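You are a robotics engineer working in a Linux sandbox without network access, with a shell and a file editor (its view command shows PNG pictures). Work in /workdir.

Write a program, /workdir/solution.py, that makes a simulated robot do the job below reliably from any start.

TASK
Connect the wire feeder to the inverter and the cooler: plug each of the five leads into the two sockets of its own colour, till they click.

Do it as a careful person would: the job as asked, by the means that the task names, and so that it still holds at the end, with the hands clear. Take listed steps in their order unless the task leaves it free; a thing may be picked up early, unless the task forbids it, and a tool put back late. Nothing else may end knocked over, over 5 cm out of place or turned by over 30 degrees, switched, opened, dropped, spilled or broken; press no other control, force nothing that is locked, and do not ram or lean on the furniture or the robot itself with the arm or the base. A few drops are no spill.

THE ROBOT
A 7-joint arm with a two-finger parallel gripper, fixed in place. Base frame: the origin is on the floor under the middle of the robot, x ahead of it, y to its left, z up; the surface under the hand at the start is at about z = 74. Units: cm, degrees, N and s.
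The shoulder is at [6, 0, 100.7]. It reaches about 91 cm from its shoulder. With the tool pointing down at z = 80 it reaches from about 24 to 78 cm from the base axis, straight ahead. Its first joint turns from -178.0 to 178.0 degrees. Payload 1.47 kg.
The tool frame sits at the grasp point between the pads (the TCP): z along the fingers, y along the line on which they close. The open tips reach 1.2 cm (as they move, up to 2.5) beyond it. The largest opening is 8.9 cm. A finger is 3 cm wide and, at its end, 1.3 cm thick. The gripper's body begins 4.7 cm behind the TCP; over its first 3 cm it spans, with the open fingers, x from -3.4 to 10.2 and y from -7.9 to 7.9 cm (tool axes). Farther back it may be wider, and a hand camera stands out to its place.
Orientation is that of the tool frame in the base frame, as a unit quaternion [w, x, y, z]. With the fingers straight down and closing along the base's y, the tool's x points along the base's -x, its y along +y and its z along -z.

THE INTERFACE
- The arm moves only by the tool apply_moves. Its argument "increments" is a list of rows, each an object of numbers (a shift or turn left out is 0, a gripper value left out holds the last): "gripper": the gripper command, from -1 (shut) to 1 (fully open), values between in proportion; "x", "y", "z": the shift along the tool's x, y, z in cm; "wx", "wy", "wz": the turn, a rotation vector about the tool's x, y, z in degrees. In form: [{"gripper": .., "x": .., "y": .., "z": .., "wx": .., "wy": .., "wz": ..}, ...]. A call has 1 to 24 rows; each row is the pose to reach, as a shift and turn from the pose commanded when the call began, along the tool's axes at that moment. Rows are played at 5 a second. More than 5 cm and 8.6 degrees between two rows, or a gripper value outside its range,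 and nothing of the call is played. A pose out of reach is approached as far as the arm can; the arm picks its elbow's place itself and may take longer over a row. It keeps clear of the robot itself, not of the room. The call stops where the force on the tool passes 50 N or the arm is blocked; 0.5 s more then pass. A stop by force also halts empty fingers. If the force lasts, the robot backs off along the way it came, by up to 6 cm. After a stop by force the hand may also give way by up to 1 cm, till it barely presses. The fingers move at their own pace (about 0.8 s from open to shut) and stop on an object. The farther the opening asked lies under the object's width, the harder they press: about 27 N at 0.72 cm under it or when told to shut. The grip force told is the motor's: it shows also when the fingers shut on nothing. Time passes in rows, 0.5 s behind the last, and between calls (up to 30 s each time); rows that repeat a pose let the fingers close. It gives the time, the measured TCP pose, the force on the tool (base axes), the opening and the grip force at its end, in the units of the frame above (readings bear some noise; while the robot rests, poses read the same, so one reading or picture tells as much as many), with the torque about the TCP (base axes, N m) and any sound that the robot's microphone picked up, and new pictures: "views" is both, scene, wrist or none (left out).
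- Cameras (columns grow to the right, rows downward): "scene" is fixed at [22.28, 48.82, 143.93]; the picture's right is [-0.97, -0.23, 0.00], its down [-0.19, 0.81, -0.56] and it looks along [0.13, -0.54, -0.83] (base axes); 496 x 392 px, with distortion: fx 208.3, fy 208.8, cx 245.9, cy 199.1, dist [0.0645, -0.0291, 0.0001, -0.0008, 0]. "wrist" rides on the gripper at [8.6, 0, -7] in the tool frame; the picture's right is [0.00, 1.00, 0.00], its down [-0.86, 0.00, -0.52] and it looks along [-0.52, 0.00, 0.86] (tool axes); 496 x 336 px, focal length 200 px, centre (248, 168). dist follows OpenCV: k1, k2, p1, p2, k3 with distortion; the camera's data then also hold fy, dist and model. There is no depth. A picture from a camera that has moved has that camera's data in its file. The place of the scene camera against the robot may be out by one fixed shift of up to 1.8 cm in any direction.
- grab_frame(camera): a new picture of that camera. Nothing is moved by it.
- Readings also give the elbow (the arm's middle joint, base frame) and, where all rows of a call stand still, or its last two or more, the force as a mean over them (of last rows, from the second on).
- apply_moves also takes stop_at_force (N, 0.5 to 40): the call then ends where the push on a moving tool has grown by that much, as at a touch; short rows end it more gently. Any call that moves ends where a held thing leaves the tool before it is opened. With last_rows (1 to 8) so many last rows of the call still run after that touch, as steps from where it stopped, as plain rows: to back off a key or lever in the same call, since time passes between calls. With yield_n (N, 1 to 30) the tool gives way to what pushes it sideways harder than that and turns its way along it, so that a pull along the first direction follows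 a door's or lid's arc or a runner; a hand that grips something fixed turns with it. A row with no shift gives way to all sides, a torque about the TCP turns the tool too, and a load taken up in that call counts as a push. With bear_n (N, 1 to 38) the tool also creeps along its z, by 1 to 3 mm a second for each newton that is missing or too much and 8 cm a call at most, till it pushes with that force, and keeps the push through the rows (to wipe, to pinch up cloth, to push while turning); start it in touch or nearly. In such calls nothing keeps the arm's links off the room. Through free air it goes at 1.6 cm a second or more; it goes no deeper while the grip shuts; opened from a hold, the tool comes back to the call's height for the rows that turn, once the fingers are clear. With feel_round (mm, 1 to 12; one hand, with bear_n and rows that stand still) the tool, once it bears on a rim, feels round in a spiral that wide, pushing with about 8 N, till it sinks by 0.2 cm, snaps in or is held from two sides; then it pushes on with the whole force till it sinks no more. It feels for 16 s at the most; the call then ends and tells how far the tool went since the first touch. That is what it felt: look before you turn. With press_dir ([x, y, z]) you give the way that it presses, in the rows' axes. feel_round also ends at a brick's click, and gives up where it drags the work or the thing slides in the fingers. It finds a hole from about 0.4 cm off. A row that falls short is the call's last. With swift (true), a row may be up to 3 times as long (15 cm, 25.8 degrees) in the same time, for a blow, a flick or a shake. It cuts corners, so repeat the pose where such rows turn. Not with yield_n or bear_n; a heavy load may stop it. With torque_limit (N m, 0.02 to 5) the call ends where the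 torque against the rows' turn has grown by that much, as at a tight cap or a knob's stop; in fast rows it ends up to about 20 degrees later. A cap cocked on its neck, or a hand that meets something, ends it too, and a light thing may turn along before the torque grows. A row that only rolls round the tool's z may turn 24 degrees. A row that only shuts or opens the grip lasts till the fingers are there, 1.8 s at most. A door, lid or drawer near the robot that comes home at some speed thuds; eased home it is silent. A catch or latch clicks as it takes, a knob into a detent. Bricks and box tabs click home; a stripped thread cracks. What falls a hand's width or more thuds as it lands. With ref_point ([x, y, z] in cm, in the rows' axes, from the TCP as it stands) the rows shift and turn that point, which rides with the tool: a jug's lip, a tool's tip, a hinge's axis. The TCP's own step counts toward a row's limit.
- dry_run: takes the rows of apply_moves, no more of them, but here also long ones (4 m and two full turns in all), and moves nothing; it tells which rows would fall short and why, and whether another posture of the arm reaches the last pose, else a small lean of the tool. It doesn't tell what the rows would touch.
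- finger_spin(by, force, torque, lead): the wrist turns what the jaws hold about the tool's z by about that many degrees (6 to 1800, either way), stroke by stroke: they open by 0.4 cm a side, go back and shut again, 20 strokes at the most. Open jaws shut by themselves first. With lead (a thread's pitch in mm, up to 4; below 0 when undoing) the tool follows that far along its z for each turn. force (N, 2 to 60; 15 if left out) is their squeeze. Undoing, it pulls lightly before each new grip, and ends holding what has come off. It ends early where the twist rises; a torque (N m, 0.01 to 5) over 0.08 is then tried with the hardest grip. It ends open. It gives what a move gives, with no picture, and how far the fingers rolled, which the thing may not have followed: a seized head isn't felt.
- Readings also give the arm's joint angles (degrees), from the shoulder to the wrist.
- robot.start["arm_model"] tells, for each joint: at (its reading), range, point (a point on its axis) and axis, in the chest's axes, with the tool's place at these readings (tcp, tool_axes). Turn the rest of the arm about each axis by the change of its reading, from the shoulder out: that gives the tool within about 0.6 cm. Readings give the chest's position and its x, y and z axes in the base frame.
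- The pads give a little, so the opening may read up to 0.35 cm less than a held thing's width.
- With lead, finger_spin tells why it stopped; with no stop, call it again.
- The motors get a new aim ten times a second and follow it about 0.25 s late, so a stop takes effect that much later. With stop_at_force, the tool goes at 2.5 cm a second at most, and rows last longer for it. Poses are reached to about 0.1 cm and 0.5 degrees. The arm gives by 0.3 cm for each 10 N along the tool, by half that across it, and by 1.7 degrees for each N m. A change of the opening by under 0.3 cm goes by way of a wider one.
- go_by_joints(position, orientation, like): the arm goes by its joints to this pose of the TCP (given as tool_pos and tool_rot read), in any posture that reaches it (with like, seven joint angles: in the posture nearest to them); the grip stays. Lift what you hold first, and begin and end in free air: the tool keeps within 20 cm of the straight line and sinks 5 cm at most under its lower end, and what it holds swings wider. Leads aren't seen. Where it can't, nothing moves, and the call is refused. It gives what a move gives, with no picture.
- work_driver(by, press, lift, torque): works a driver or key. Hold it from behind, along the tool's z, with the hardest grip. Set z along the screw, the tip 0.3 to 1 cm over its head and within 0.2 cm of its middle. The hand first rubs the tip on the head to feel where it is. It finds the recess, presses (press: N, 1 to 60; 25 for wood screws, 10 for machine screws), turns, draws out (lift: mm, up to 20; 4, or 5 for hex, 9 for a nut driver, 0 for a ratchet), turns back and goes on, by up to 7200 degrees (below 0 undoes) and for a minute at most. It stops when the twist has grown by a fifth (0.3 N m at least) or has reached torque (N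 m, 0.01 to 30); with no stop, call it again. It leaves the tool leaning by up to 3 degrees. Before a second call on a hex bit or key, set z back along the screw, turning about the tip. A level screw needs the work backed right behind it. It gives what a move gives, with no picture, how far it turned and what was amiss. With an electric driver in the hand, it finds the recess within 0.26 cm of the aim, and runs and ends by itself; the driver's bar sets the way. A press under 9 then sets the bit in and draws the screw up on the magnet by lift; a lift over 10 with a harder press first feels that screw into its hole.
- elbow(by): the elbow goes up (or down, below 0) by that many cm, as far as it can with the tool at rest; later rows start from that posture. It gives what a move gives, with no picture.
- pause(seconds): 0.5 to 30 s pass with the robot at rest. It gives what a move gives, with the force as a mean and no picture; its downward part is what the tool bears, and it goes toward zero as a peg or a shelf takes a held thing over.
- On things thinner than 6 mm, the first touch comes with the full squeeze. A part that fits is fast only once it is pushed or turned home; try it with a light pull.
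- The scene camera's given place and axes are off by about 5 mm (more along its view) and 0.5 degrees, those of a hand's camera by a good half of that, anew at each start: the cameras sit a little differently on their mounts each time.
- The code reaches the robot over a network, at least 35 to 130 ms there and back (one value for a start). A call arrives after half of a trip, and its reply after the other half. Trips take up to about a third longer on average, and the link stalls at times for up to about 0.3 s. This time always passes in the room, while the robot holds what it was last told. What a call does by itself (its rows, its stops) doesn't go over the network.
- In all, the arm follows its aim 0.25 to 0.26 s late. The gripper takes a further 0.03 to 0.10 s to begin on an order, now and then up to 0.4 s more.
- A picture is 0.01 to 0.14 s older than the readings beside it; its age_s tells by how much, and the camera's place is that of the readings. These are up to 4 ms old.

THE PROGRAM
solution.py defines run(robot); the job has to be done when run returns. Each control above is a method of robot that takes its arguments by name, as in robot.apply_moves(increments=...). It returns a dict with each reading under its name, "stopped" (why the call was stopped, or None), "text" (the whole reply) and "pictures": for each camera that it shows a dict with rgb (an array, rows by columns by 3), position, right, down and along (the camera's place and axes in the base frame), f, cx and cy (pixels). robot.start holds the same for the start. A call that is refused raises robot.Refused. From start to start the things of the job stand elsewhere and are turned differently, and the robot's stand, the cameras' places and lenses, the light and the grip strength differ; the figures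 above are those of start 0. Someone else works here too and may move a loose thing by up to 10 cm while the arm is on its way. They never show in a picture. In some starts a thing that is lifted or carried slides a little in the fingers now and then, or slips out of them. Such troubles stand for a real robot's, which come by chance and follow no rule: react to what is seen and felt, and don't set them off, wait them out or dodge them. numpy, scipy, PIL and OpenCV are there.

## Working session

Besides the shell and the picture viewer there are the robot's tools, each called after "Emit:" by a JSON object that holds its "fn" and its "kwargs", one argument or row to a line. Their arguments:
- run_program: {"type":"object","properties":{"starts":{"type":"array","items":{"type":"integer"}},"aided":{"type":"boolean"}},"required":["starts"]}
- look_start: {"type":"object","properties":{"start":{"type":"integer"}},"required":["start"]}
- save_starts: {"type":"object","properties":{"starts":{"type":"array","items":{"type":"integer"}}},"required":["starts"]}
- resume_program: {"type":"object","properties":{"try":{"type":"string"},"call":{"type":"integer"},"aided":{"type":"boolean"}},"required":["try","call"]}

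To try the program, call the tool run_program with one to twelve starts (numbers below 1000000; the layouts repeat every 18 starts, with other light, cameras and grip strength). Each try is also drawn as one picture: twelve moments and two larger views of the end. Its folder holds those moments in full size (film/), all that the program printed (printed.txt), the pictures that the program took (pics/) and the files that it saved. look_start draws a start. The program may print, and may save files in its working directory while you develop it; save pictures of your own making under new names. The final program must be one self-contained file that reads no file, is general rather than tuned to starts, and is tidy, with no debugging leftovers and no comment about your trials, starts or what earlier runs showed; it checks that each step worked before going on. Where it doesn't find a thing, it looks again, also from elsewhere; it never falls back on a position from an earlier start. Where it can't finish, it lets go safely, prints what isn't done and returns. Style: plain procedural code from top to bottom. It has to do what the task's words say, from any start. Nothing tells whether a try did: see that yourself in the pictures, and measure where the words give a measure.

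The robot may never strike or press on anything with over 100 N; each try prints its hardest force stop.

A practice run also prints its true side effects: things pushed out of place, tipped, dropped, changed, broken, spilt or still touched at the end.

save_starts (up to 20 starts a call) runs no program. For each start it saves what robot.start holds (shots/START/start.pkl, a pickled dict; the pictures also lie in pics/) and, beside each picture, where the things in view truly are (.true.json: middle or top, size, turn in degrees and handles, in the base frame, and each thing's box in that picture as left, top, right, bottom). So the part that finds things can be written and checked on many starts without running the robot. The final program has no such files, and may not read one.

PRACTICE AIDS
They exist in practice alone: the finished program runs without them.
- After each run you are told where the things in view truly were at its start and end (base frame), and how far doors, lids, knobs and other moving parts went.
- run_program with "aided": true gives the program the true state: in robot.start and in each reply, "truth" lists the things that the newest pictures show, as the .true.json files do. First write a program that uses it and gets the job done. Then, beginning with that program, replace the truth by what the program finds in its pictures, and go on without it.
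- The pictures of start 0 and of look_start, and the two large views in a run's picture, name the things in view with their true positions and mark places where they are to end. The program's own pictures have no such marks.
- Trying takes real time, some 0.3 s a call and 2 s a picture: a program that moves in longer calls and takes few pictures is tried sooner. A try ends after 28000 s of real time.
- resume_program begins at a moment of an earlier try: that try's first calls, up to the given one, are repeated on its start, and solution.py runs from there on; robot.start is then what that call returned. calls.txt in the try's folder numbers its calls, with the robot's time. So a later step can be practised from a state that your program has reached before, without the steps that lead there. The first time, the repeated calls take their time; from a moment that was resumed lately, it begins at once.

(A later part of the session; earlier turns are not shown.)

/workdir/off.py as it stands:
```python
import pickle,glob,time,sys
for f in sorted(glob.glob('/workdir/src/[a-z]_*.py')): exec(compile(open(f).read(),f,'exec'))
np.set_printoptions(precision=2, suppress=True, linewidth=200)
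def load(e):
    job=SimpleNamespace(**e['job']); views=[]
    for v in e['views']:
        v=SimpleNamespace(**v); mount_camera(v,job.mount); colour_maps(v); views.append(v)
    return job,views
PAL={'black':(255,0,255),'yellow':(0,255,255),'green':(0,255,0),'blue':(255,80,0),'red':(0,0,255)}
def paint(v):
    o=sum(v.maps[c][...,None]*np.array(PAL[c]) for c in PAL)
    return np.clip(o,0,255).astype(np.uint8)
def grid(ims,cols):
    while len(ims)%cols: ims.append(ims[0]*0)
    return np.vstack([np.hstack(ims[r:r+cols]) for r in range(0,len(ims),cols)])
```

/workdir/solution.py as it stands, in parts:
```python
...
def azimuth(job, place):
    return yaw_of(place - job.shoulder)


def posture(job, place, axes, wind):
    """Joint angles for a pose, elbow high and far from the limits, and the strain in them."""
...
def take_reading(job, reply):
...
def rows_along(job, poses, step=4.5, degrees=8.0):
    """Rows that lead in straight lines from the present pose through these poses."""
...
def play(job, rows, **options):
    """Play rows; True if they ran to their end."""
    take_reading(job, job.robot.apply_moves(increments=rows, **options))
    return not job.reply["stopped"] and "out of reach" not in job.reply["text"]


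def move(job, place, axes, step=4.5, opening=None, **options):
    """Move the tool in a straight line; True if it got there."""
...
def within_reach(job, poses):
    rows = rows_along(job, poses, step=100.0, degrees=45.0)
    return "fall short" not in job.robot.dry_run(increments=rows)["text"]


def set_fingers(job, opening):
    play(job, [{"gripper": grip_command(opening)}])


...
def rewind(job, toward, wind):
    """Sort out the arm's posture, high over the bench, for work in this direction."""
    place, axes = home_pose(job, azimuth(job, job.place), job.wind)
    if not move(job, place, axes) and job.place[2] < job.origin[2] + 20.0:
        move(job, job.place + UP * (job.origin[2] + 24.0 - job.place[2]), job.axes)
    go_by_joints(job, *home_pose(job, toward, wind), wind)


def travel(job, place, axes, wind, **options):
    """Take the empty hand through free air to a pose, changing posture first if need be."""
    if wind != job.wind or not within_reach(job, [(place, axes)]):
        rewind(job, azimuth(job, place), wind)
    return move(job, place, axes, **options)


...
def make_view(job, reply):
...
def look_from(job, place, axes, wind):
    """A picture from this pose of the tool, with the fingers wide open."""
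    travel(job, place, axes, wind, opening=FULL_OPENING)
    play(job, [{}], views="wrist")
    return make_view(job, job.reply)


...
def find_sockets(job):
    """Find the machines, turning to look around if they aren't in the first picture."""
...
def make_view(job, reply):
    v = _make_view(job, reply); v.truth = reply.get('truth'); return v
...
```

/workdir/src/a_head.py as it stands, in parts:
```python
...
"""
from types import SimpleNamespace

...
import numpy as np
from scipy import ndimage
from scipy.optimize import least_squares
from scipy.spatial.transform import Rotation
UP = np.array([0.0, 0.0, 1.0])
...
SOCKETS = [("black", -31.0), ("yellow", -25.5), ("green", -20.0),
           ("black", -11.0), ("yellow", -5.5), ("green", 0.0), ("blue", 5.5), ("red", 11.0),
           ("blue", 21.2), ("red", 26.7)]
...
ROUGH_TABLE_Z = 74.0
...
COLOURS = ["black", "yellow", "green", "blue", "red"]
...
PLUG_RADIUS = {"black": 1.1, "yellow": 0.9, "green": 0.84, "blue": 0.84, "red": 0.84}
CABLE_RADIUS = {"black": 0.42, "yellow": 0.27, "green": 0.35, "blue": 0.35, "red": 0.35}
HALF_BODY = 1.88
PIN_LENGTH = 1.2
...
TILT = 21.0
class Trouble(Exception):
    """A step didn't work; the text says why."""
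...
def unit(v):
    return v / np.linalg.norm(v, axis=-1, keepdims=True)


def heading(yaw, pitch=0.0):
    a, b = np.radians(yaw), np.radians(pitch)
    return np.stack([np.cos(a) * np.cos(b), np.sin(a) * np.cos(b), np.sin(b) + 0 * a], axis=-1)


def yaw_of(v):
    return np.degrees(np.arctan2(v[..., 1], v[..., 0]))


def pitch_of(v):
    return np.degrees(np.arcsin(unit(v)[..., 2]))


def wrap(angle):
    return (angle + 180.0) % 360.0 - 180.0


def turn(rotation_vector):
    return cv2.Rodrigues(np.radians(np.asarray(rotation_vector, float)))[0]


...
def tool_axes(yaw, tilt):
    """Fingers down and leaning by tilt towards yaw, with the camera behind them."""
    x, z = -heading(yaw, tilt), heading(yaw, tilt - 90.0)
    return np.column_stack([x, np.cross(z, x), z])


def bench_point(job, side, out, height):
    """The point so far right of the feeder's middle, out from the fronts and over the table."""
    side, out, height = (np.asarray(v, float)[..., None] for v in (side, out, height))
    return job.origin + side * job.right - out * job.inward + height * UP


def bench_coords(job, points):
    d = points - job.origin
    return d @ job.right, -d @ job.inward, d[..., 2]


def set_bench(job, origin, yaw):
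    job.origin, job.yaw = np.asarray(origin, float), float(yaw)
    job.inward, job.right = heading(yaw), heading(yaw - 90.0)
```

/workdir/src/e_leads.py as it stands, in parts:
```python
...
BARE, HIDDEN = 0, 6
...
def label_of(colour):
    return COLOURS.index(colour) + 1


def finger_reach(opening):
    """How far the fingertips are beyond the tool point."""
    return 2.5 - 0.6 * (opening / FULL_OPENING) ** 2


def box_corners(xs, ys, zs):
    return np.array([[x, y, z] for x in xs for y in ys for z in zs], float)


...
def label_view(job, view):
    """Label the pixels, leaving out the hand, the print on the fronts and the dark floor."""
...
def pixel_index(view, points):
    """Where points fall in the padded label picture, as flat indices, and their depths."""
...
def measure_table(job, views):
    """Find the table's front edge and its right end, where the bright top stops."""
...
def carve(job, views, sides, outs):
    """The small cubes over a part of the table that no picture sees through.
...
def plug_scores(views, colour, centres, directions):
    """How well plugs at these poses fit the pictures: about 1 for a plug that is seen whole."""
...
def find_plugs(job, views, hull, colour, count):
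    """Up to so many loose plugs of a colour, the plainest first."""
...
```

```bash
cd /workdir && cat ex4.py | head -70; tail -40 runs/006_start4/printed.txt | cut -c1-220; sed -n 1,40p exh.py | cut -c1-200
```

```text
np.set_printoptions(precision=2,suppress=True,linewidth=200)
LOG=[]
def show(tag,r,quiet=False):
    extra={k:v for k,v in r.items() if k not in ('stopped','text','clock','tool_pos','tool_rot','wrist_force','torque','grip_width','grasp_force','joint angles','elbow','chest position','chest axes','truth','pictures',"joints allow a turn about the tool's z of") and not k.startswith('stopped')}
    if not quiet or r['stopped'] or extra: print(tag,r['clock'],r['tool_pos'],'F',r['wrist_force'],'w',r['grip_width'],(r['stopped'] or '')[:40],extra)
    LOG.append((tag,r))
    return r
def go(robot, r, tag, p, R, grip=None, step=4.5, quiet=True, **kw):
    rows = rows_to(r, p, R, grip=grip, step=step)
    return show(tag,robot.apply_moves(increments=rows, **kw),quiet)
def g(w): return 2*w/8.9-1

def run(robot):
    r = robot.start
    T=21
    try:
        r=go(robot,r,'look',(40,-22,95),tool_axes(0,5))
        c=np.array([53.3,-24.4,74.83]);yaw=19
        R=tool_axes(yaw,T); a=np.array([np.cos(np.radians(yaw)),np.sin(np.radians(yaw)),0])
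        gp=c-0.5*a
        tcp=gp-R[:,2]*2.15+[0,0,.12]
        r=go(robot,r,'pre',tcp+[0,0,8]-2*a,R,grip=g(2.7))
        r=go(robot,r,'pre',tcp+[0,0,2],R)
        r=go(robot,r,'down',tcp,R,step=0.5,stop_at_force=6,quiet=False)
        r=show('shut',robot.apply_moves(increments=[{'gripper':-1}],views='wrist'))
        p0,R0=pose_of(r); inh=R0.T@(gp-p0)*[1,0,1]
        r=go(robot,r,'lift',tcp+[0,0,6]-2*a,R,views='wrist')
        a=np.array([1.,0,0])
        for dy,dz,dp,mode in [(0,0,0,'p'),(.15,0,0,'p'),(.3,0,0,'p'),(0,.2,0,'p'),(0,-.2,0,'p'),(0,0,5,'p'),(0,0,-5,'p'),(0,0,10,'p'),(.3,0,0,'f'),(0,-.4,0,'f'),(0.2,.5,0,'f')]:
            R=tool_axes(0,T+dp); S=np.array([58.6,-35.03+dy,78.97+dz]); ax=np.array([np.cos(np.radians(dp)),0,np.sin(np.radians(dp))])
            def at(gap): return S-a*gap-ax*3.5-R@inh
            r=go(robot,r,'front',at(2),R)
            r=go(robot,r,'front',at(0.3),R)
            r=go(robot,r,'front',at(0.3),R,views='wrist')
            print('==',dy,dz,dp,mode,'start',pose_of(r)[0]-at(0))
            if mode=='p':
                for gap in [-.5,-1,-1.5,-2]:
                    r=robot.apply_moves(increments=[dict(zip('xyz',map(float,R.T@a*(.8 if gap==-.5 else .5)*k/3))) for k in (1,2,3,3,3)])
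                    print('   ',gap,pose_of(r)[0]-at(0),r['mean force'],r['torque'],r.get('heard'),r['stopped'])
                    if r.get('heard') or r['mean force'][0]<-20 or r['stopped']: break
            else:
                t=r['clock']
                r=robot.apply_moves(increments=[{}]*5,bear_n=22,feel_round=6,press_dir=list(map(float,R.T@a)))
                print('   ',pose_of(r)[0]-at(0),r['clock']-t,r['wrist_force'],r['text'].split('1.0]]')[-1],r.get('heard'))
            if r.get('heard'):
                for k in range(8):
                    r=robot.apply_moves(increments=[dict(zip('xyz',map(float,R.T@a*-.3)))]*3)
                    print('     pull',pose_of(r)[0]-at(0),r['mean force'],r.get('heard'),r['stopped'])
                    if pose_of(r)[0][0]-at(0)[0]<.4: break
            r=go(robot,r,'back',pose_of(r)[0]-2*a,R)
    finally:
      pickle.dump(LOG, open('log.pkl','wb'))
    -0.5 [ 0.3  -0.01  0.04] [-4.06, 3.01, 1.09] [0.07, 0.01, 0.15] None None
    -1 [ 0.58 -0.04  0.02] [-9.6, 5.78, 2.67] [0.13, 0.08, 0.2] None None
    -1.5 [ 0.76 -0.05 -0.02] [-14.83, 7.5, 4.77] [0.23, 0.11, 0.26] None None
    -2 [ 1.07 -0.03 -0.13] [-17.77, 7.29, 3.74] [0.23, -0.57, 0.19] snap None
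     pull [ 1.11 -0.01 -0.15] [-13.03, 6.03, 1.55] None None
     pull [ 1.1   0.   -0.15] [-6.33, 4.55, -0.5] None None
     pull [ 1.08  0.02 -0.13] [0.01, 3.15, -2.94] None None
     pull [ 1.05  0.02 -0.12] [5.73, 0.89, -5.45] None None
     pull [ 1.02  0.01 -0.12] [12.07, -1.64, -7.39] None None
     pull [ 0.4  -0.03 -0.09] [7.48, 0.9, -5.65] None None
back 125.9 [52.63, -35.31, 81.58] F [0.0, 0.3, -1.1] w 1.69  {'heard': 'pop'}
== 0 0 10 p start [-0.31  0.09  0.04]
    -0.5 [ 0.23  0.   -0.03] [-4.75, 1.46, -0.22] [0.03, 0.06, 0.04] None None
    -1 [ 0.41  0.02 -0.03] [-10.94, 2.54, 1.68] [0.03, 0.13, 0.12] None None
    -1.5 [ 0.58  0.   -0.  ] [-16.27, 3.84, 3.95] [0.01, 0.15, 0.17] None None
    -2 [ 0.7  -0.03 -0.16] [-24.31, 6.65, 4.97] [0.06, 0.24, 0.29] None None
== 0.3 0 0 f start [-0.24  0.07 -0.03]
    [ 1.33 -0.34  0.14] 5.600000000000023 [0.1, -0.7, -2.2] 
heard: snap
stopped in row 5: it sank and bears again, or is held from two sides; the commanded pose is now the measured one snap
     pull [ 1.33 -0.33  0.13] [4.3, -1.75, -2.72] None None
     pull [ 1.28 -0.33  0.13] [9.6, -3.7, -4.95] None None
     pull [ 1.   -0.29  0.16] [10.26, -4.4, -6.06] None None
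     pull [ 0.17 -0.33  0.26] [0.28, 0.06, -1.04] pop None
== 0 -0.4 0 f start [-0.3  -0.03 -0.04]
    [ 1.4  -0.04  0.57] 7.400000000000006 [-1.3, -0.7, -1.6] 
heard: snap
stopped in row 5: it sank and bears again, or is held from two sides; the commanded pose is now the measured one snap
     pull [ 1.39 -0.03  0.56] [4.93, -2.13, -3.42] None None
     pull [ 1.29 -0.05  0.54] [10.25, -3.1, -4.64] None None
     pull [ 1.07 -0.02  0.56] [10.44, -3.41, -6.25] None None
     pull [ 0.26 -0.03  0.6 ] [0.46, -0.24, -1.74] pop None
== 0.2 0.5 0 f start [-0.31  0.04  0.06]
    [ 1.43 -0.17 -0.45] 7.5 [-0.3, 0.4, -0.6] 
heard: snap
stopped in row 5: it sank and bears again, or is held from two sides; the commanded pose is now the measured one snap
     pull [ 1.43 -0.16 -0.46] [4.96, -2.46, -2.76] None None
     pull [ 1.38 -0.15 -0.47] [10.47, -4.24, -4.52] None None
     pull [ 0.66 -0.15 -0.45] [5.45, -2.93, -3.4] None None
     pull [ 0.29 -0.12 -0.48] [0.52, -0.87, -0.54] pop None
np.set_printoptions(precision=2,suppress=True,linewidth=200)
LOG=[]
def show(tag,r,quiet=False):
    extra={k:v for k,v in r.items() if k not in ('stopped','text','clock','tool_pos','tool_rot','wrist_force','torque','grip_width','grasp_force','joint angles','elbow','chest position','chest axes','
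    if not quiet or r['stopped'] or extra: print(tag,r['clock'],r['tool_pos'],'F',r['wrist_force'],'w',r['grip_width'],(r['stopped'] or '')[:40],extra)
    LOG.append((tag,r))
    return r
def go(robot, r, tag, p, R, grip=None, step=4.5, quiet=True, **kw):
    rows = rows_to(r, p, R, grip=grip, step=step)
    return show(tag,robot.apply_moves(increments=rows, **kw),quiet)
def g(w): return 2*w/8.9-1
```

```bash
cd /workdir && cat > src/f_plan.py <<'EOF'
# ---------------------------------------------------------------- looking over the bench

SURVEY = [(-24, 12, 21, -6), (-9, 21, 21, 8), (9, 11, 22, -8), (25, 20, 21, 5)]


def bench_view(job, side, out, height, tilt):
    place = bench_point(job, side, out, height)
    yaw = job.yaw + max(0.0, wrap(azimuth(job, place) - job.yaw))
    return look_from(job, place, tool_axes(yaw, tilt), 1)


def survey_views(job):
    """Pictures of the whole bench, beginning at the end nearer to the hand."""
    poses = SURVEY if bench_coords(job, job.place)[0] < 0 else SURVEY[::-1]
    return [bench_view(job, *pose) for pose in poses]


def close_views(job, point):
    """Pictures of one spot from its left, its right and the robot's side."""
    side, out, _ = bench_coords(job, point)
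    side, out = np.clip(side, -25.0, 28.0), np.clip(out, 10.0, 18.0)
    poses = [(side - 8, out + 1, 14, -4), (side, out + 6, 12, 20), (side + 8, out + 1, 14, -4)]
    return [bench_view(job, *pose) for pose in (poses if bench_coords(job, job.place)[0] < side else poses[::-1])]


def sockets_of(colour):
    return [k for k, (name, _) in enumerate(SOCKETS) if name == colour]


def free_sockets(job, colour):
    return [k for k in sockets_of(colour) if k not in job.plugged]


def read_scene(job, views, colours):
    """What lies on the bench, and the loose plugs of these colours."""
    for view in views:
        label_view(job, view)
    hull = carve(job, views, (-50.0, job.table_end + 1.0), (0.0, job.table_depth + 1.0))
    plugs = {colour: find_plugs(job, views, hull, colour, len(free_sockets(job, colour)))
             for colour in colours if free_sockets(job, colour)}
    return SimpleNamespace(views=views, matter=hull.points[hull.room > 0], labels=hull.labels[hull.room > 0],
                           plugs=plugs)


# ---------------------------------------------------------------- planning grasps
# A cost of 1 is about as bad as a finger's edge brushing a cable, 10 as landing squarely on one.

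def distance_to_path(points, path):
    """Each point's distance from a line through the path's points."""
    starts, steps = path[:-1], np.diff(path, axis=0)
    offsets = points[:, None] - starts
    share = np.clip((offsets * steps).sum(axis=-1) / np.maximum((steps ** 2).sum(axis=-1), 1e-9), 0, 1)
    return np.linalg.norm(offsets - share[..., None] * steps, axis=-1).min(axis=1)


def obstacles(scene, plug, within):
    """The matter near a plug that is neither the plug nor its own end of the cable."""
    near = np.linalg.norm(scene.matter - plug.centre, axis=1) < within
    points, own = scene.matter[near], scene.labels[near] == label_of(plug.colour)
    along = (points - plug.centre) @ plug.direction
    beside = np.linalg.norm(np.cross(points - plug.centre, plug.direction), axis=1)
    body = (np.abs(along) < HALF_BODY + 0.6) & (beside < PLUG_RADIUS[plug.colour] + np.where(own, 0.6, 0.25))
    ends = (np.abs(along) < HALF_BODY + 1.6) & (beside < 0.8)
    cable = distance_to_path(points, np.vstack([plug.centre, plug.cable])) < np.where(own, 0.95, 0.55)
    return points[~(body | ends | cable)]


def clash(points, place, axes, opening):
    """The cost of what is in the way of the hand as it comes to this pose along its own axis."""
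    x, y, z = ((points - place) @ axes).T
    from_tip, beside = finger_reach(opening) - z, np.abs(y) - opening / 2.0
    fingers = np.minimum.reduce([1.7 - np.abs(x), 1.5 - beside, from_tip + 0.1])
    knuckles = np.minimum(1.9 - np.abs(x), np.interp(from_tip, (2.5, 4.5, 7.0), (0.0, 2.8, 4.0)) - np.abs(beside))
    camera = np.minimum.reduce([x - 5.0, 10.6 - x, 3.0 - np.abs(y), -5.8 - z])
    return (np.clip(fingers / 0.6, 0, 1).sum() / 4.0
            + np.clip(np.maximum(knuckles, camera) / 0.6, 0, 1).sum() / 25.0)


def hand_is_clear(job, place, axes, opening):
    """Whether the hand keeps off the machines' fronts and the things left of the leads."""
    wide = opening / 2.0 + 1.4
    corners = np.vstack([box_corners((-1.5, 1.5), (-wide, wide), (2.5,)), box_corners((-2, 2), (-7, 7), (-4.7,)),
                         box_corners((-3.4,), (-4.5, 4.5), (-4.7,)), box_corners((-5.5,), (-2, 2), (-8,)),
                         box_corners((10.2,), (-3, 3), (-6.3, -10))])
    side, out, height = bench_coords(job, place + corners @ axes.T)
    return out.min() > 0.3 and (side + 0.3 * height).min() > -42.5 and height[4:].min() > 1.5


def grip_pose(job, point, yaw, tilt):
    """The pose at which the pads take a point, as deep in the fingers as the table lets them."""
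    axes = tool_axes(yaw, tilt)
    lowest = job.origin[2] + 0.12 + 1.5 * abs(axes[2, 0]) - 2.47 * axes[2, 2]
    depth = np.clip((lowest - point[2]) / -axes[2, 2], 1.6, 2.3)
    place = point - depth * axes[:, 2]
    place[2] = max(place[2], lowest)
    return place, axes


def wrist_choices(job, point, yaw):
    """For each wind that can serve, by how much the hand must be askew to this heading."""
    twist = wrap(yaw - azimuth(job, point))
    askew = {wind: wind * max(0.0, -15.0 - wind * twist) for wind in (1, -1)}
    return [(wind, angle) for wind, angle in askew.items() if abs(angle) < 28.0]


def plug_grasps(job, scene, plug):
    """The best way to grip a plug's body for each wind."""
    points, grasps = obstacles(scene, plug, 16.0), []
    yaw, pitch = yaw_of(plug.direction), pitch_of(plug.direction)
    for wind, askew in wrist_choices(job, plug.centre, yaw):
        ways = []
        for back, aside, lean, gap in product((0.5, 1.0, 1.5, 2.0), (0.0, -0.25, 0.25), (TILT, TILT + 8), (1.1, 0.7)):
            opening = 2 * PLUG_RADIUS[plug.colour] + gap + abs(askew) / 15.0
            point = plug.centre - back * plug.direction + aside * heading(yaw + 90.0)
            place, axes = grip_pose(job, point, yaw + askew, lean + pitch)
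            if abs(aside) < gap / 2 - 0.25 and hand_is_clear(job, place, axes, opening):
                cost = (clash(points, place, axes, opening) + 0.8 * (back - 0.5) ** 2 + abs(aside) * 2
                        + (lean - TILT) / 10 + (1.1 - gap) * 2 + abs(askew) / 8)
                ways.append(SimpleNamespace(plug=plug, place=place, axes=axes, opening=opening, wind=wind,
                                            width=2 * PLUG_RADIUS[plug.colour], cost=cost, on_body=True))
        grasps += sorted(ways, key=lambda way: way.cost)[:1]
    return grasps


def cable_grasps(job, scene, plug):
    """Ways to grip the cable behind a plug, to drag the plug out of a tight spot."""
    points, grasps = obstacles(scene, plug, 26.0), []
    width = 2 * CABLE_RADIUS[plug.colour]
    for k in range(1, len(plug.cable) - 2):
        yaw = yaw_of(plug.cable[k - 1] - plug.cable[k + 1])
        for flip, tilt in product((0.0, 180.0), (0.0, 12.0)):
            for wind, askew in wrist_choices(job, plug.cable[k], yaw + flip):
                opening = width + 1.1 + abs(askew) / 15.0
                place, axes = grip_pose(job, plug.cable[k], yaw + flip + askew, tilt)
                twist = abs(wrap(yaw + flip - azimuth(job, place)))
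                if twist < 120.0 and hand_is_clear(job, place, axes, opening):
                    cost = clash(points, place, axes, opening) + 0.3 * k + abs(askew) / 8 + tilt / 12 + twist / 90
                    grasps.append(SimpleNamespace(plug=plug, place=place, axes=axes, opening=opening, wind=wind,
                                                  width=width, cost=cost + 1.0, on_body=False))
    return grasps


def holding(grasp, place, axes):
    """Where the plug is in the tool's frame once the fingers have shut at this pose."""
    centre, direction = (grasp.plug.centre - place) @ axes, grasp.plug.direction @ axes
    if grasp.on_body:
        centre[1] = direction[1] = 0.0
    direction = unit(direction)
    return SimpleNamespace(centre=centre, direction=direction, tip=centre + (HALF_BODY + PIN_LENGTH) * direction,
                           lean=np.degrees(np.arctan2(direction[2], -direction[0])))


def socket_pose(job, held, socket, depth, roll, pitch=0.0):
    """The tool's pose with the held plug's pin so deep in a socket (below 0: before it)."""
    axes = turn(roll * job.inward) @ tool_axes(job.yaw, held.lean + pitch)
    return job.sockets[socket] + depth * job.inward - axes @ held.tip, axes


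def roll_for(job, grasp, socket):
    """The roll about the plug with which the arm best reaches a socket, and its cost."""
    held = holding(grasp, grasp.place, grasp.axes)
    return min((posture(job, *socket_pose(job, held, socket, PIN_LENGTH, roll), grasp.wind)[1] / 4 + abs(roll) / 8, roll)
               for roll in (0.0, -9.0, 9.0, -18.0, 18.0))[::-1]


def best_plugging(job, scene, plug, socket):
    """The cheapest grasp with which a plug can go into a socket, or None."""
    grasps = plug_grasps(job, scene, plug)
    for grasp in grasps:
        grasp.roll, cost = roll_for(job, grasp, socket)
        grasp.cost += cost + posture(job, grasp.place, grasp.axes, grasp.wind)[1] / 4
    return min((grasp for grasp in grasps if np.isfinite(grasp.cost)), key=lambda grasp: grasp.cost, default=None)


def best_shifting(job, scene, plug):
    """The cheapest grasp by which a plug can be moved elsewhere, or None."""
    for grasp in sorted(plug_grasps(job, scene, plug) + cable_grasps(job, scene, plug), key=lambda way: way.cost):
        if np.isfinite(posture(job, grasp.place, grasp.axes, grasp.wind)[1]):
            return grasp
    return None


def clear_spot(job, scene, grasp, held, socket):
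    """The tool's pose that lays the held plug where it is easy to take up for its socket."""
    plug = grasp.plug
    points = obstacles(scene, plug, 45.0)
    side, out, _ = bench_coords(job, plug.centre)
    askew = wrap(job.yaw - yaw_of(plug.direction))
    spots = []
    for to_side, to_out, share in product(side + np.arange(-12.0, 13.0, 1.5), np.arange(8.0, 23.0, 1.5), (0.0, 0.5, 1.0)):
        centre = bench_point(job, to_side, to_out, PLUG_RADIUS[plug.colour])
        near = points[np.abs(points - centre).max(axis=1) < 8.0]
        axes = turn(np.clip(share * askew, -70.0, 70.0) * UP) @ grasp.axes
        yaw = yaw_of(axes @ held.direction)
        place = centre - axes @ held.centre
        place[2] = grasp.place[2] + centre[2] - plug.centre[2] if grasp.on_body else grasp.place[2]
        wrist = grasp.wind * wrap(yaw_of(axes[:, 1]) - 90.0 - azimuth(job, place))
        if -35.0 < to_side < job.table_end - 4.0 and wrist > -22.0 and hand_is_clear(job, place, axes, grasp.opening):
            cost = (clash(near, *grip_pose(job, centre - heading(yaw), yaw, TILT), grasp.opening + 2.0)
                    + clash(near, *grip_pose(job, centre + heading(yaw), yaw, 0.0), 0.0)
                    + clash(points, place, axes, grasp.opening) / 2 + abs(wrap(yaw - job.yaw)) / 15
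                    + np.hypot(to_side - side, to_out - out) / 5 + abs(to_side - SOCKETS[socket][1]) / 8)
            spots.append((cost, place, axes))
    return min(spots, key=lambda spot: spot[0], default=(0.0, grasp.place, grasp.axes))[1:]


# ---------------------------------------------------------------- choosing what to do next

def loop_path(job, colour):
    """Roughly where a lead hangs, seen from above, once both its plugs are in."""
    left, right = (SOCKETS[k][1] for k in sockets_of(colour))
    angles, radius = np.linspace(0.0, np.pi, 9), (right - left) / 2.0
    sides = np.r_[left, left + radius * (1.0 - np.cos(angles)), right]
    return bench_point(job, sides, np.r_[0.0, 19.0 - radius * (1.0 - np.sin(angles)), 0.0], 1.0)


def pairings(job, scene, colour):
    """A lead's loose plugs, each with its socket and the cost of taking it across its partner."""
    plugs, sockets = scene.plugs[colour], free_sockets(job, colour)
    if len(plugs) < 2:
        return [(plug, min(sockets, key=lambda k: np.linalg.norm(job.sockets[k] - plug.centre)), 6.0 * (len(sockets) - 1))
                for plug in plugs]
    length = min(len(plug.cable) for plug in plugs)
    rightward = np.cross(plugs[0].direction + plugs[1].direction, UP)
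    left, right = sorted(plugs, key=lambda plug: plug.cable[length - 1] @ rightward)
    crossing = (SOCKETS[sockets[0]][1] - bench_coords(job, right.centre)[0],
                bench_coords(job, left.centre)[0] - SOCKETS[sockets[1]][1])
    return [(plug, socket, np.clip(6.0 + gap, 0.0, 12.0)) for plug, socket, gap in zip((left, right), sockets, crossing)]


def choose_plug(job, scene):
    """The plug and socket to do next: a begun lead first, else the one that hinders the rest least."""
    ways = {}
    for colour in scene.plugs:
        for plug, socket, cost in pairings(job, scene, colour):
            grasp = best_plugging(job, scene, plug, socket)
            ways.setdefault(colour, []).append((cost + (min(grasp.cost, 15.0) if grasp else 15.0), plug, socket, cost))
    if not ways:
        return None

    def hindrance(first, later):
        covered = [8.0 * np.exp(-(distance_to_path(plug.centre[None], loop_path(job, first))[0] / 3.0) ** 2)
                   for _, plug, _, _ in ways[later]]
        return min(cover + way[3] for cover, way in zip(covered, ways[later])) - min(way[3] for way in ways[later]) + 0.25 * sum(covered)

    def order_cost(order):
        return (min(way[0] for way in ways[order[0]]) + 3.0 * job.setbacks[order[0]]
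                - 25.0 * (len(free_sockets(job, order[0])) == 1)
                + sum(costs[pair] for pair in combinations(order, 2)))

    costs = {pair: hindrance(*pair) for pair in permutations(ways, 2)}
    colour = min(permutations(ways), key=order_cost)[0]
    return min(ways[colour], key=lambda way: way[0])[1:3]
EOF
cat > src/g_work.py <<'EOF'
# ---------------------------------------------------------------- handling the plugs

CARRY_HEIGHT = 8.0


def over_bench(job, place, out, height):
    """A place, moved away from the fronts and up to be at least so far out and so high."""
    side, now_out, now_height = bench_coords(job, place)
    return bench_point(job, side, max(out, now_out), max(height, now_height))


def backed_off(job, place, axes):
    """The place back along the tool at which the fingertips are over all the leads."""
    return place - axes[:, 2] * max(job.origin[2] + 11.0 - place[2], 5.0) / -axes[2, 2]


def relax(job):
    """Give way until the tool hardly presses."""
    for _ in range(4):
        play(job, [{}] * 2)
        force = np.array(job.reply.get("mean force", job.reply["wrist_force"]))
        if np.linalg.norm(force) < 4.0:
            return
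        play(job, rows_along(job, [(job.place + 0.03 * force, job.axes)]))


def let_go(job, opening):
    """Open the fingers a little and take the hand up and away from the fronts."""
    relax(job)
    set_fingers(job, opening)
    move(job, backed_off(job, job.place, job.axes), job.axes, step=2.0)
    move(job, over_bench(job, job.place, 12.0, 14.0), job.axes)


def approach(job, grasp, later_poses):
    """Bring the hand over a grasp, in a posture that reaches it and the poses that follow."""
    hover = backed_off(job, grasp.place, grasp.axes)
    above = over_bench(job, hover, 12.0, 13.0)
    poses = [(hover, grasp.axes), (grasp.place, grasp.axes)] + later_poses
    travel(job, above, grasp.axes, grasp.wind)
    if not within_reach(job, poses):
        rewind(job, azimuth(job, above), grasp.wind)
        move(job, above, grasp.axes)
        if not within_reach(job, poses):
            raise Trouble("the arm doesn't reach all the way")
    move(job, hover, grasp.axes)
    play(job, [{}], views="wrist")
    view = make_view(job, job.reply)
    label_view(job, view)
    plug = grasp.plug
    if plug_scores([view], plug.colour, plug.centre[None], plug.direction[None])[0] < -0.15:
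        move(job, above, grasp.axes)
        raise Trouble("the plug is no longer where it was")


def take(job, grasp):
    """Go down and grip; gives how the plug is held and whether firmly enough to plug it in."""
    set_fingers(job, grasp.opening)
    move(job, grasp.place, grasp.axes, step=1.5, stop_at_force=6.0)
    short = (grasp.place - job.place) @ grasp.axes[:, 2]
    if short < 1.1:
        set_fingers(job, 0.0)
        play(job, [{}] * 2)
    if short >= 1.1 or not 0.4 * grasp.width < job.reply["grip_width"] < grasp.width + 1.0:
        width = job.reply["grip_width"]
        let_go(job, grasp.opening)
        raise Trouble(f"no grip: the fingers stopped {short:.1f} cm short and {width:.1f} cm apart")
    firm = grasp.on_body and short < 0.45 and abs(job.reply["grip_width"] - grasp.width) < 0.3
    return holding(grasp, job.place, job.axes), firm


def carry(job, grasp, poses, force=6.0):
    """Take the held lead through these poses, stopping if it snags or slips out."""
    width = job.reply["grip_width"]
    for place, axes in poses:
        arrived = move(job, place, axes, step=2.0, stop_at_force=force)
        if job.reply["grip_width"] < width - 0.4 or "left the tool" in str(job.reply["stopped"]):
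            let_go(job, grasp.opening)
            raise Trouble("it slipped out of the fingers")
        if not arrived:
            return False
    return True


def lifted(job, place, axes, held):
    """This pose of the tool, raised to carry the held plug over the other leads."""
    return over_bench(job, place, 7.0, CARRY_HEIGHT - (axes @ held.centre)[2]), axes


def lay_down(job, scene, grasp, held, socket):
    """Put the held plug down on a clear spot."""
    place, axes = clear_spot(job, scene, grasp, held, socket)
    carry(job, grasp, [lifted(job, job.place, job.axes, held), lifted(job, place, axes, held)])
    if np.linalg.norm((job.place - place)[:2]) > 1.5:
        place, axes = np.r_[job.place[:2], place[2]], job.axes
    carry(job, grasp, [(place, axes)], force=4.0)
    let_go(job, grasp.opening)


def push_home(job, grasp, held, socket):
    """Push the pin into the socket, feeling round for the hole; True once it has clicked."""
    for pitch, spiral in ((-1.0, 6.0), (-7.0, 9.0), (6.0, 9.0)):
        if not carry(job, grasp, [socket_pose(job, held, socket, -0.6, grasp.roll, pitch)], force=8.0):
            relax(job)
        job.heard = []
        play(job, [{}] * 5, bear_n=22.0, feel_round=spiral, press_dir=(job.inward @ job.axes).tolist())
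        if "snap" in job.heard:
            return True
        relax(job)
        move(job, job.place - 1.8 * job.inward, job.axes, step=1.0)
    return False


def plug_in(job, scene, grasp, socket):
    """Take a plug to its socket and click it in."""
    held = holding(grasp, grasp.place, grasp.axes)
    front, axes = socket_pose(job, held, socket, -3.5, grasp.roll)
    approach(job, grasp, [lifted(job, grasp.place, grasp.axes, held), lifted(job, front, axes, held),
                          socket_pose(job, held, socket, 2.0, grasp.roll)])
    held, firm = take(job, grasp)
    if not firm:
        why = "the grip is poor"
    elif not carry(job, grasp, [lifted(job, job.place, job.axes, held), lifted(job, front, axes, held),
                                socket_pose(job, held, socket, -1.5, grasp.roll)]):
        why = "the lead is held back on the way"
    elif not push_home(job, grasp, held, socket):
        why = "it doesn't click"
    else:
        job.plugged.add(socket)
        return let_go(job, grasp.width + 1.2)
    lay_down(job, scene, grasp, held, socket)
    raise Trouble(why)


def shift_plug(job, scene, plug, socket):
    """Move a plug that can't be taken as it lies to a better spot."""
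    grasp = best_shifting(job, scene, plug)
    if grasp is None:
        raise Trouble("there is no room for the fingers")
    approach(job, grasp, [])
    held, _ = take(job, grasp)
    lay_down(job, scene, grasp, held, socket)


def work_on(job, views, plug, socket):
    """Look closely at a plug, then plug it in or, if it lies badly, move it."""
    colour = plug.colour
    scene = read_scene(job, views + close_views(job, plug.centre), [colour])
    again = [other for other in scene.plugs[colour] if np.linalg.norm(other.centre - plug.centre) < 2.0]
    if not again:
        raise Trouble("the plug isn't there at a closer look")
    plug = again[0]
    grasp = best_plugging(job, scene, plug, socket)
    if grasp is None or grasp.cost > 10.0 + 5.0 * job.shifts[colour] - 3.0 * job.setbacks[colour]:
        job.shifts[colour] += 1
        shift_plug(job, scene, plug, socket)
    else:
        plug_in(job, scene, grasp, socket)
        job.setbacks[colour] = job.shifts[colour] = 0


def check_plugged(job, views):
    """Strike off the sockets whose plugs are no longer seen in them."""
    for socket in sorted(job.plugged):
        colour = SOCKETS[socket][0]
        centre = job.sockets[socket] - HALF_BODY * job.inward
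        if seated_share(views, colour, centre, job.inward) < 0.5:
            print(f"The {colour} plug has come out of its socket.")
            job.plugged.remove(socket)
EOF
cat > src/h_main.py <<'EOF'


# ---------------------------------------------------------------- the job

MOST_ROUNDS = 32


def connect_leads(job):
    """Look, deal with one plug, and look again, until all are seen to be in."""
    for _ in range(MOST_ROUNDS):
        views = survey_views(job)
        if job.table_end is None:
            measure_table(job, views)
        for view in views:
            label_view(job, view)
        check_plugged(job, views)
        if len(job.plugged) == len(SOCKETS):
            return
        choice = choose_plug(job, read_scene(job, views, COLOURS))
        if choice is None:
            print("No loose plug is in sight.")
            continue
        plug, socket = choice
        try:
            work_on(job, views, plug, socket)
        except Trouble as trouble:
            print(f"The {plug.colour} plug: {trouble}.")
            job.setbacks[plug.colour] += 1


def run(robot):
    job = SimpleNamespace(robot=robot, arm=robot.start["arm_model"], chest=np.array(robot.start["chest position"]),
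                          mount=np.zeros(6), heard=[], plugged=set(), table_end=None,
                          setbacks=dict.fromkeys(COLOURS, 0), shifts=dict.fromkeys(COLOURS, 0))
    job.shoulder = job.chest + job.arm["point"][0]
    set_bench(job, ROUGH_TABLE_Z * UP, 0.0)
    take_reading(job, robot.start)
    try:
        find_sockets(job)
        connect_leads(job)
    except Trouble as trouble:
        print(f"Stopping: {trouble}.")
    missing = [SOCKETS[k][0] for k in range(len(SOCKETS)) if k not in job.plugged]
    print("Not plugged in: " + ", ".join(missing) + "." if missing else "All ten plugs clicked in.")
EOF
python - <<'EOF'
s=open('/workdir/src/a_head.py').read()
s=s.replace("from types import SimpleNamespace","from itertools import combinations, permutations, product\nfrom types import SimpleNamespace").replace("from scipy import ndimage\n","")
open('/workdir/src/a_head.py','w').write(s)
s=open('/workdir/src/e_leads.py').read()
s+='''def seated_share(views, colour, centre, direction):
    """The share of the sightings of a plug's place in which something is there."""
    points = centre + np.linspace(-2.6, 0.6, 9)[:, None] * direction
    seen = np.concatenate([view.labels.ravel()[pixel_index(view, points)[0]] for view in views])
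    return ((seen == label_of(colour)).sum() + 1.0) / ((seen == label_of(colour)).sum() + 2.0 * (seen == BARE).sum() + 1.0)


'''
open('/workdir/src/e_leads.py','w').write(s)
EOF
cat > src/dev.py <<'EOF'


# ---- development wrapper
import pickle, time, traceback, zlib
np.set_printoptions(precision=1, suppress=True, linewidth=200)
DUMP, LOGF, VIEWS, JOB = [], open('log.txt', 'w'), [], []
def log(*a):
    print('%6.1f' % (JOB[0].reply['clock'] if JOB else 0), *a, file=LOGF, flush=True)
def bc(p): return np.array(bench_coords(JOB[0], np.asarray(p, float)))
def pl(p): return '%s %s y%.0f p%.0f s%.2f f%.2f n%d' % (p.colour, bc(p.centre), wrap(yaw_of(p.direction) - JOB[0].yaw), pitch_of(p.direction), p.score, p.fit, len(p.cable))
def gr(g): return 'None' if g is None else 'cost %.1f wind %d open %.1f body %d roll %s at %s' % (g.cost, g.wind, g.opening, g.on_body, getattr(g, 'roll', None), bc(g.place))
def around(name, after=None, before=None):
    old = globals()[name]
    def new(*a, **k):
        if before: before(*a, **k)
        try:
            r = old(*a, **k)
        except Trouble as t:
            if name in ('work_on',): log('!! TROUBLE', t)
            raise
        if after: after(r, *a, **k)
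        return r
    globals()[name] = new
def _view(v, job, reply):
    if not JOB: JOB.append(job)
    v.truth = reply.get('truth'); v.n = len(VIEWS)
    VIEWS.append({**{k: x for k, x in vars(v).items() if k in ('focal','centre','given_place','given_axes','tool_place','tool_axes','opening','truth')}, 'png': cv2.imencode('.png', v.rgb)[1], 'clock': reply['clock']})
around('make_view', _view)
def _scene(s, job, views, colours):
    DUMP.append(dict(clock=job.reply['clock'], colours=list(colours), views=[v.n for v in views], call=CALLS[0],
        job=pickle.loads(pickle.dumps({k: v for k, v in vars(job).items() if k not in ('robot', 'reply')}))))
    log('scene', len(DUMP) - 1, 'call', CALLS[0], 'pics', [v.n for v in views], 'plugged', sorted(job.plugged))
    T = {(t['name'], tuple(t['centre'])): t for v in views for t in (v.truth or []) if 'plug' in t['name']}
    for c, ps in s.plugs.items():
        if len(ps) < len(free_sockets(job, c)): log('    MISSING', c)
        for p in ps:
            ts = [t for t in T.values() if t['name'] == c + ' plug']; e = ''
            if ts:
                t = min(ts, key=lambda t: np.linalg.norm(t['centre'] - p.centre)); d = p.centre - t['centre']
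                err = np.r_[d @ p.direction, d @ np.cross(UP, p.direction), d[2], (yaw_of(p.direction) - t['yaw']) % 180 - 90, abs(pitch_of(p.direction)) - abs(t['tilt'] - 90)]
                e = 'err %s' % err
                if np.abs(err[:3]).max() > .45 or np.abs(err[3:]).max() > 6: e += ' BAD'
            if len(colours) == 1 or 'BAD' in e: log('   ', pl(p), e)
around('read_scene', _scene)
around('work_on', before=lambda job, views, plug, socket: log('== work', pl(plug), '-> socket', socket))
around('plug_in', before=lambda job, scene, g, socket: log('  plug_in', gr(g)))
around('best_shifting', lambda g, job, scene, plug: log('  shifting', gr(g)))
around('clear_spot', lambda r, *a: log('  spot', bc(r[0])))
around('take', lambda r, job, g: log('  took', job.reply['grip_width'], 'firm', r[1], 'lean %.0f' % r[0].lean, 'short %.2f' % ((g.place - job.place) @ g.axes[:, 2])))
around('rewind', before=lambda job, toward, wind: log('  rewind', wind))
around('push_home', lambda r, job, g, held, socket: log('  pushed', r, 'tip err', np.round(np.array([job.right, job.inward, UP]) @ (job.place + job.axes @ held.tip - job.sockets[socket]), 2).tolist()))
around('seated_share', lambda r, views, c, centre, d: r < .8 and log('  seated?', c, bc(centre), '%.2f' % r))
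CALLS = [0]
def _reading(r, job, reply):
    CALLS[0] += 1
    if JOB and (reply.get('stopped') or reply.get('heard') or 'out of reach' in reply.get('text', '')):
        log('     .', str(reply.get('stopped'))[:70], reply.get('heard') or '', 'REACH' * ('out of reach' in reply['text']), bc(job.place), 'F', reply['wrist_force'], 'w', reply['grip_width'])
around('take_reading', _reading)
_run = run
def run(robot):
    try:
        _run(robot)
    except Exception:
        log(traceback.format_exc()); raise
    finally:
        log('END plugged', sorted(JOB[0].plugged))
        pickle.dump(dict(scenes=DUMP, views=VIEWS, job={k: v for k, v in vars(JOB[0]).items() if k not in ('robot', 'reply')}), open('dump.pkl', 'wb'))
EOF
cat > build.sh <<'EOF'
#!/bin/sh
cd /workdir
if [ "$1" = final ]; then cat src/[a-z]_*.py > solution.py; else cat src/[a-z]_*.py src/dev.py > solution.py; fi
python -m pyflakes solution.py 2>/dev/null | head; python -m py_compile solution.py
EOF
chmod +x build.sh; ./build.sh
cat > t12.py <<'EOF'
from off import *
for f in sorted(glob.glob('runs/00[78]_*/dump.pkl')):
    D=pickle.load(open(f,'rb'));e=D[-1]
    job,views=load(e); job.plugged=set(); job.setbacks=dict.fromkeys(COLOURS,0)
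    t0=time.time()
    measure_table(job,views)
    sc=read_scene(job,views,COLOURS);t1=time.time()
    plug,socket=choose_plug(job,sc);t2=time.time()
    out=[]
    for c in COLOURS:
        for p,s,x in pairings(job,sc,c):
            g=best_plugging(job,sc,p,s)
            out.append('%s%d:%s+%.0f'%(c[:3],s,'none' if g is None else '%.1f(%d,%d)'%(g.cost,g.wind,g.roll),x))
    t3=time.time();g=best_shifting(job,sc,plug);t4=time.time();clear_spot(job,sc,g,holding(g,g.place,g.axes),socket)
    print(f[9:16],plug.colour,socket,'%.1f %.1f %.1f %.1f'%(t1-t0,t2-t1,t4-t3,time.time()-t4),' '.join(out))
EOF
python t12.py
```

```text
start11 black 0 2.0 6.7 0.2 1.0 bla0:1.2(-1,0)+0 bla3:1.5(-1,0)+4 yel1:12.7(-1,0)+6 yel4:8.3(-1,0)+0 gre2:9.5(1,0)+0 gre5:6.0(1,0)+12 blu6:13.5(1,0)+0 blu8:7.3(1,0)+10 red7:4.2(1,0)+12 red9:7.8(1,0)+0
start8/ green 2 1.9 4.1 0.1 1.1 bla0:26.3(-1,0)+0 bla3:6.9(1,0)+3 yel1:13.3(-1,0)+0 yel4:19.6(1,0)+0 gre2:5.1(-1,0)+0 gre5:18.0(1,0)+12 blu6:14.0(1,0)+0 blu8:4.7(1,0)+6 red7:12.7(1,0)+12 red9:14.4(1,0)+0
start1/ yellow 1 1.3 4.1 0.1 1.1 bla0:9.4(-1,0)+0 bla3:24.8(1,0)+3 yel1:2.0(1,0)+0 yel4:11.5(1,0)+1 gre2:1.8(1,0)+0 gre5:4.8(1,0)+9 blu6:20.8(-1,-9)+0 blu8:7.9(1,0)+3 red7:30.7(1,0)+12 red9:9.1(1,0)+0
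start14 red 9 1.3 3.6 0.1 1.0 bla0:3.6(1,0)+0 bla3:47.6(1,0)+3 yel1:13.4(1,0)+3 yel4:28.1(1,0)+0 gre2:3.7(1,0)+0 gre5:12.5(1,0)+12 blu6:9.4(1,0)+0 blu8:5.0(1,0)+6 red7:0.5(1,0)+12 red9:2.0(1,0)+0
start16 red 9 2.1 3.3 0.1 1.0 bla0:none+0 bla3:103.0(-1,0)+3 yel1:14.0(-1,0)+9 yel4:36.9(1,0)+0 gre2:7.0(1,0)+0 gre5:27.9(1,0)+12 blu6:7.3(1,0)+0 blu8:9.3(1,0)+11 red7:1.1(1,0)+12 red9:5.7(1,0)+0
start17 red 9 1.6 4.1 0.1 1.0 bla0:135.9(-1,0)+0 bla3:none+0 yel1:14.4(-1,0)+8 yel4:12.1(-1,0)+0 gre2:3.4(-1,0)+0 gre5:19.8(1,0)+12 blu6:4.6(1,0)+0 blu8:5.0(1,0)+6 red7:0.2(1,0)+12 red9:1.5(1,0)+0
start2/ black 0 1.3 4.7 0.2 1.8 bla0:2.2(1,0)+0 bla3:0.2(1,0)+3 yel1:6.8(1,0)+0 yel4:4.0(1,0)+0 gre2:9.9(1,0)+0 gre5:16.0(1,0)+12 blu6:18.6(1,0)+0 blu8:7.7(1,0)+8 red7:5.7(1,0)+12 red9:12.6(1,0)+0
start22 red 9 3.0 7.9 0.1 1.7 bla0:21.6(1,0)+0 bla3:4.6(1,0)+0 yel1:13.9(-1,0)+8 yel4:30.0(-1,0)+0 gre2:5.4(1,0)+0 gre5:5.5(1,0)+12 blu6:24.4(1,0)+0 blu8:9.4(1,0)+7 red7:1.1(1,0)+12 red9:0.0(1,0)+0
start3/ red 9 2.7 5.2 0.2 1.5 bla0:20.4(-1,0)+0 bla3:5.5(1,0)+1 yel1:9.8(-1,0)+3 yel4:14.1(1,0)+0 gre2:5.9(1,0)+0 gre5:7.2(1,0)+12 blu6:46.9(1,0)+0 blu8:25.8(1,0)+12 red7:8.2(1,0)+12 red9:1.4(1,0)+0
start5/ red 9 2.4 4.8 0.1 1.5 bla3:13.6(-1,0)+6 yel1:18.9(-1,0)+12 yel4:15.2(1,0)+0 gre2:5.1(1,0)+0 gre5:6.3(1,0)+12 blu6:8.1(1,0)+0 blu8:6.3(1,0)+4 red7:0.0(1,0)+12 red9:0.2(1,0)+0
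start7/ green 2 2.3 5.1 0.2 1.3 bla0:21.6(-1,0)+0 bla3:6.6(-1,0)+0 yel1:14.2(-1,0)+7 yel4:13.8(-1,0)+0 gre2:3.6(-1,0)+0 gre5:7.4(1,0)+12 blu6:10.7(1,0)+0 blu8:7.3(1,0)+11 red7:0.0(1,0)+12 red9:0.4(1,0)+0
start9/ red 9 2.7 8.2 0.2 1.6 bla0:4.0(-1,0)+0 bla3:23.2(-1,0)+2 yel1:39.2(-1,0)+0 yel4:23.0(-1,0)+0 gre2:33.7(1,0)+0 gre5:59.5(1,0)+12 blu6:14.2(1,0)+0 blu8:7.3(1,0)+10 red7:5.0(1,0)+12 red9:0.1(1,0)+0
```

```bash
cd /workdir && sed -i 's/^MOST_ROUNDS = 32/MOST_ROUNDS = 5/; s/grasp.cost > 10.0 + 5.0/grasp.cost > 16.0 + 5.0/' solution.py
```

```text
(no output)
```

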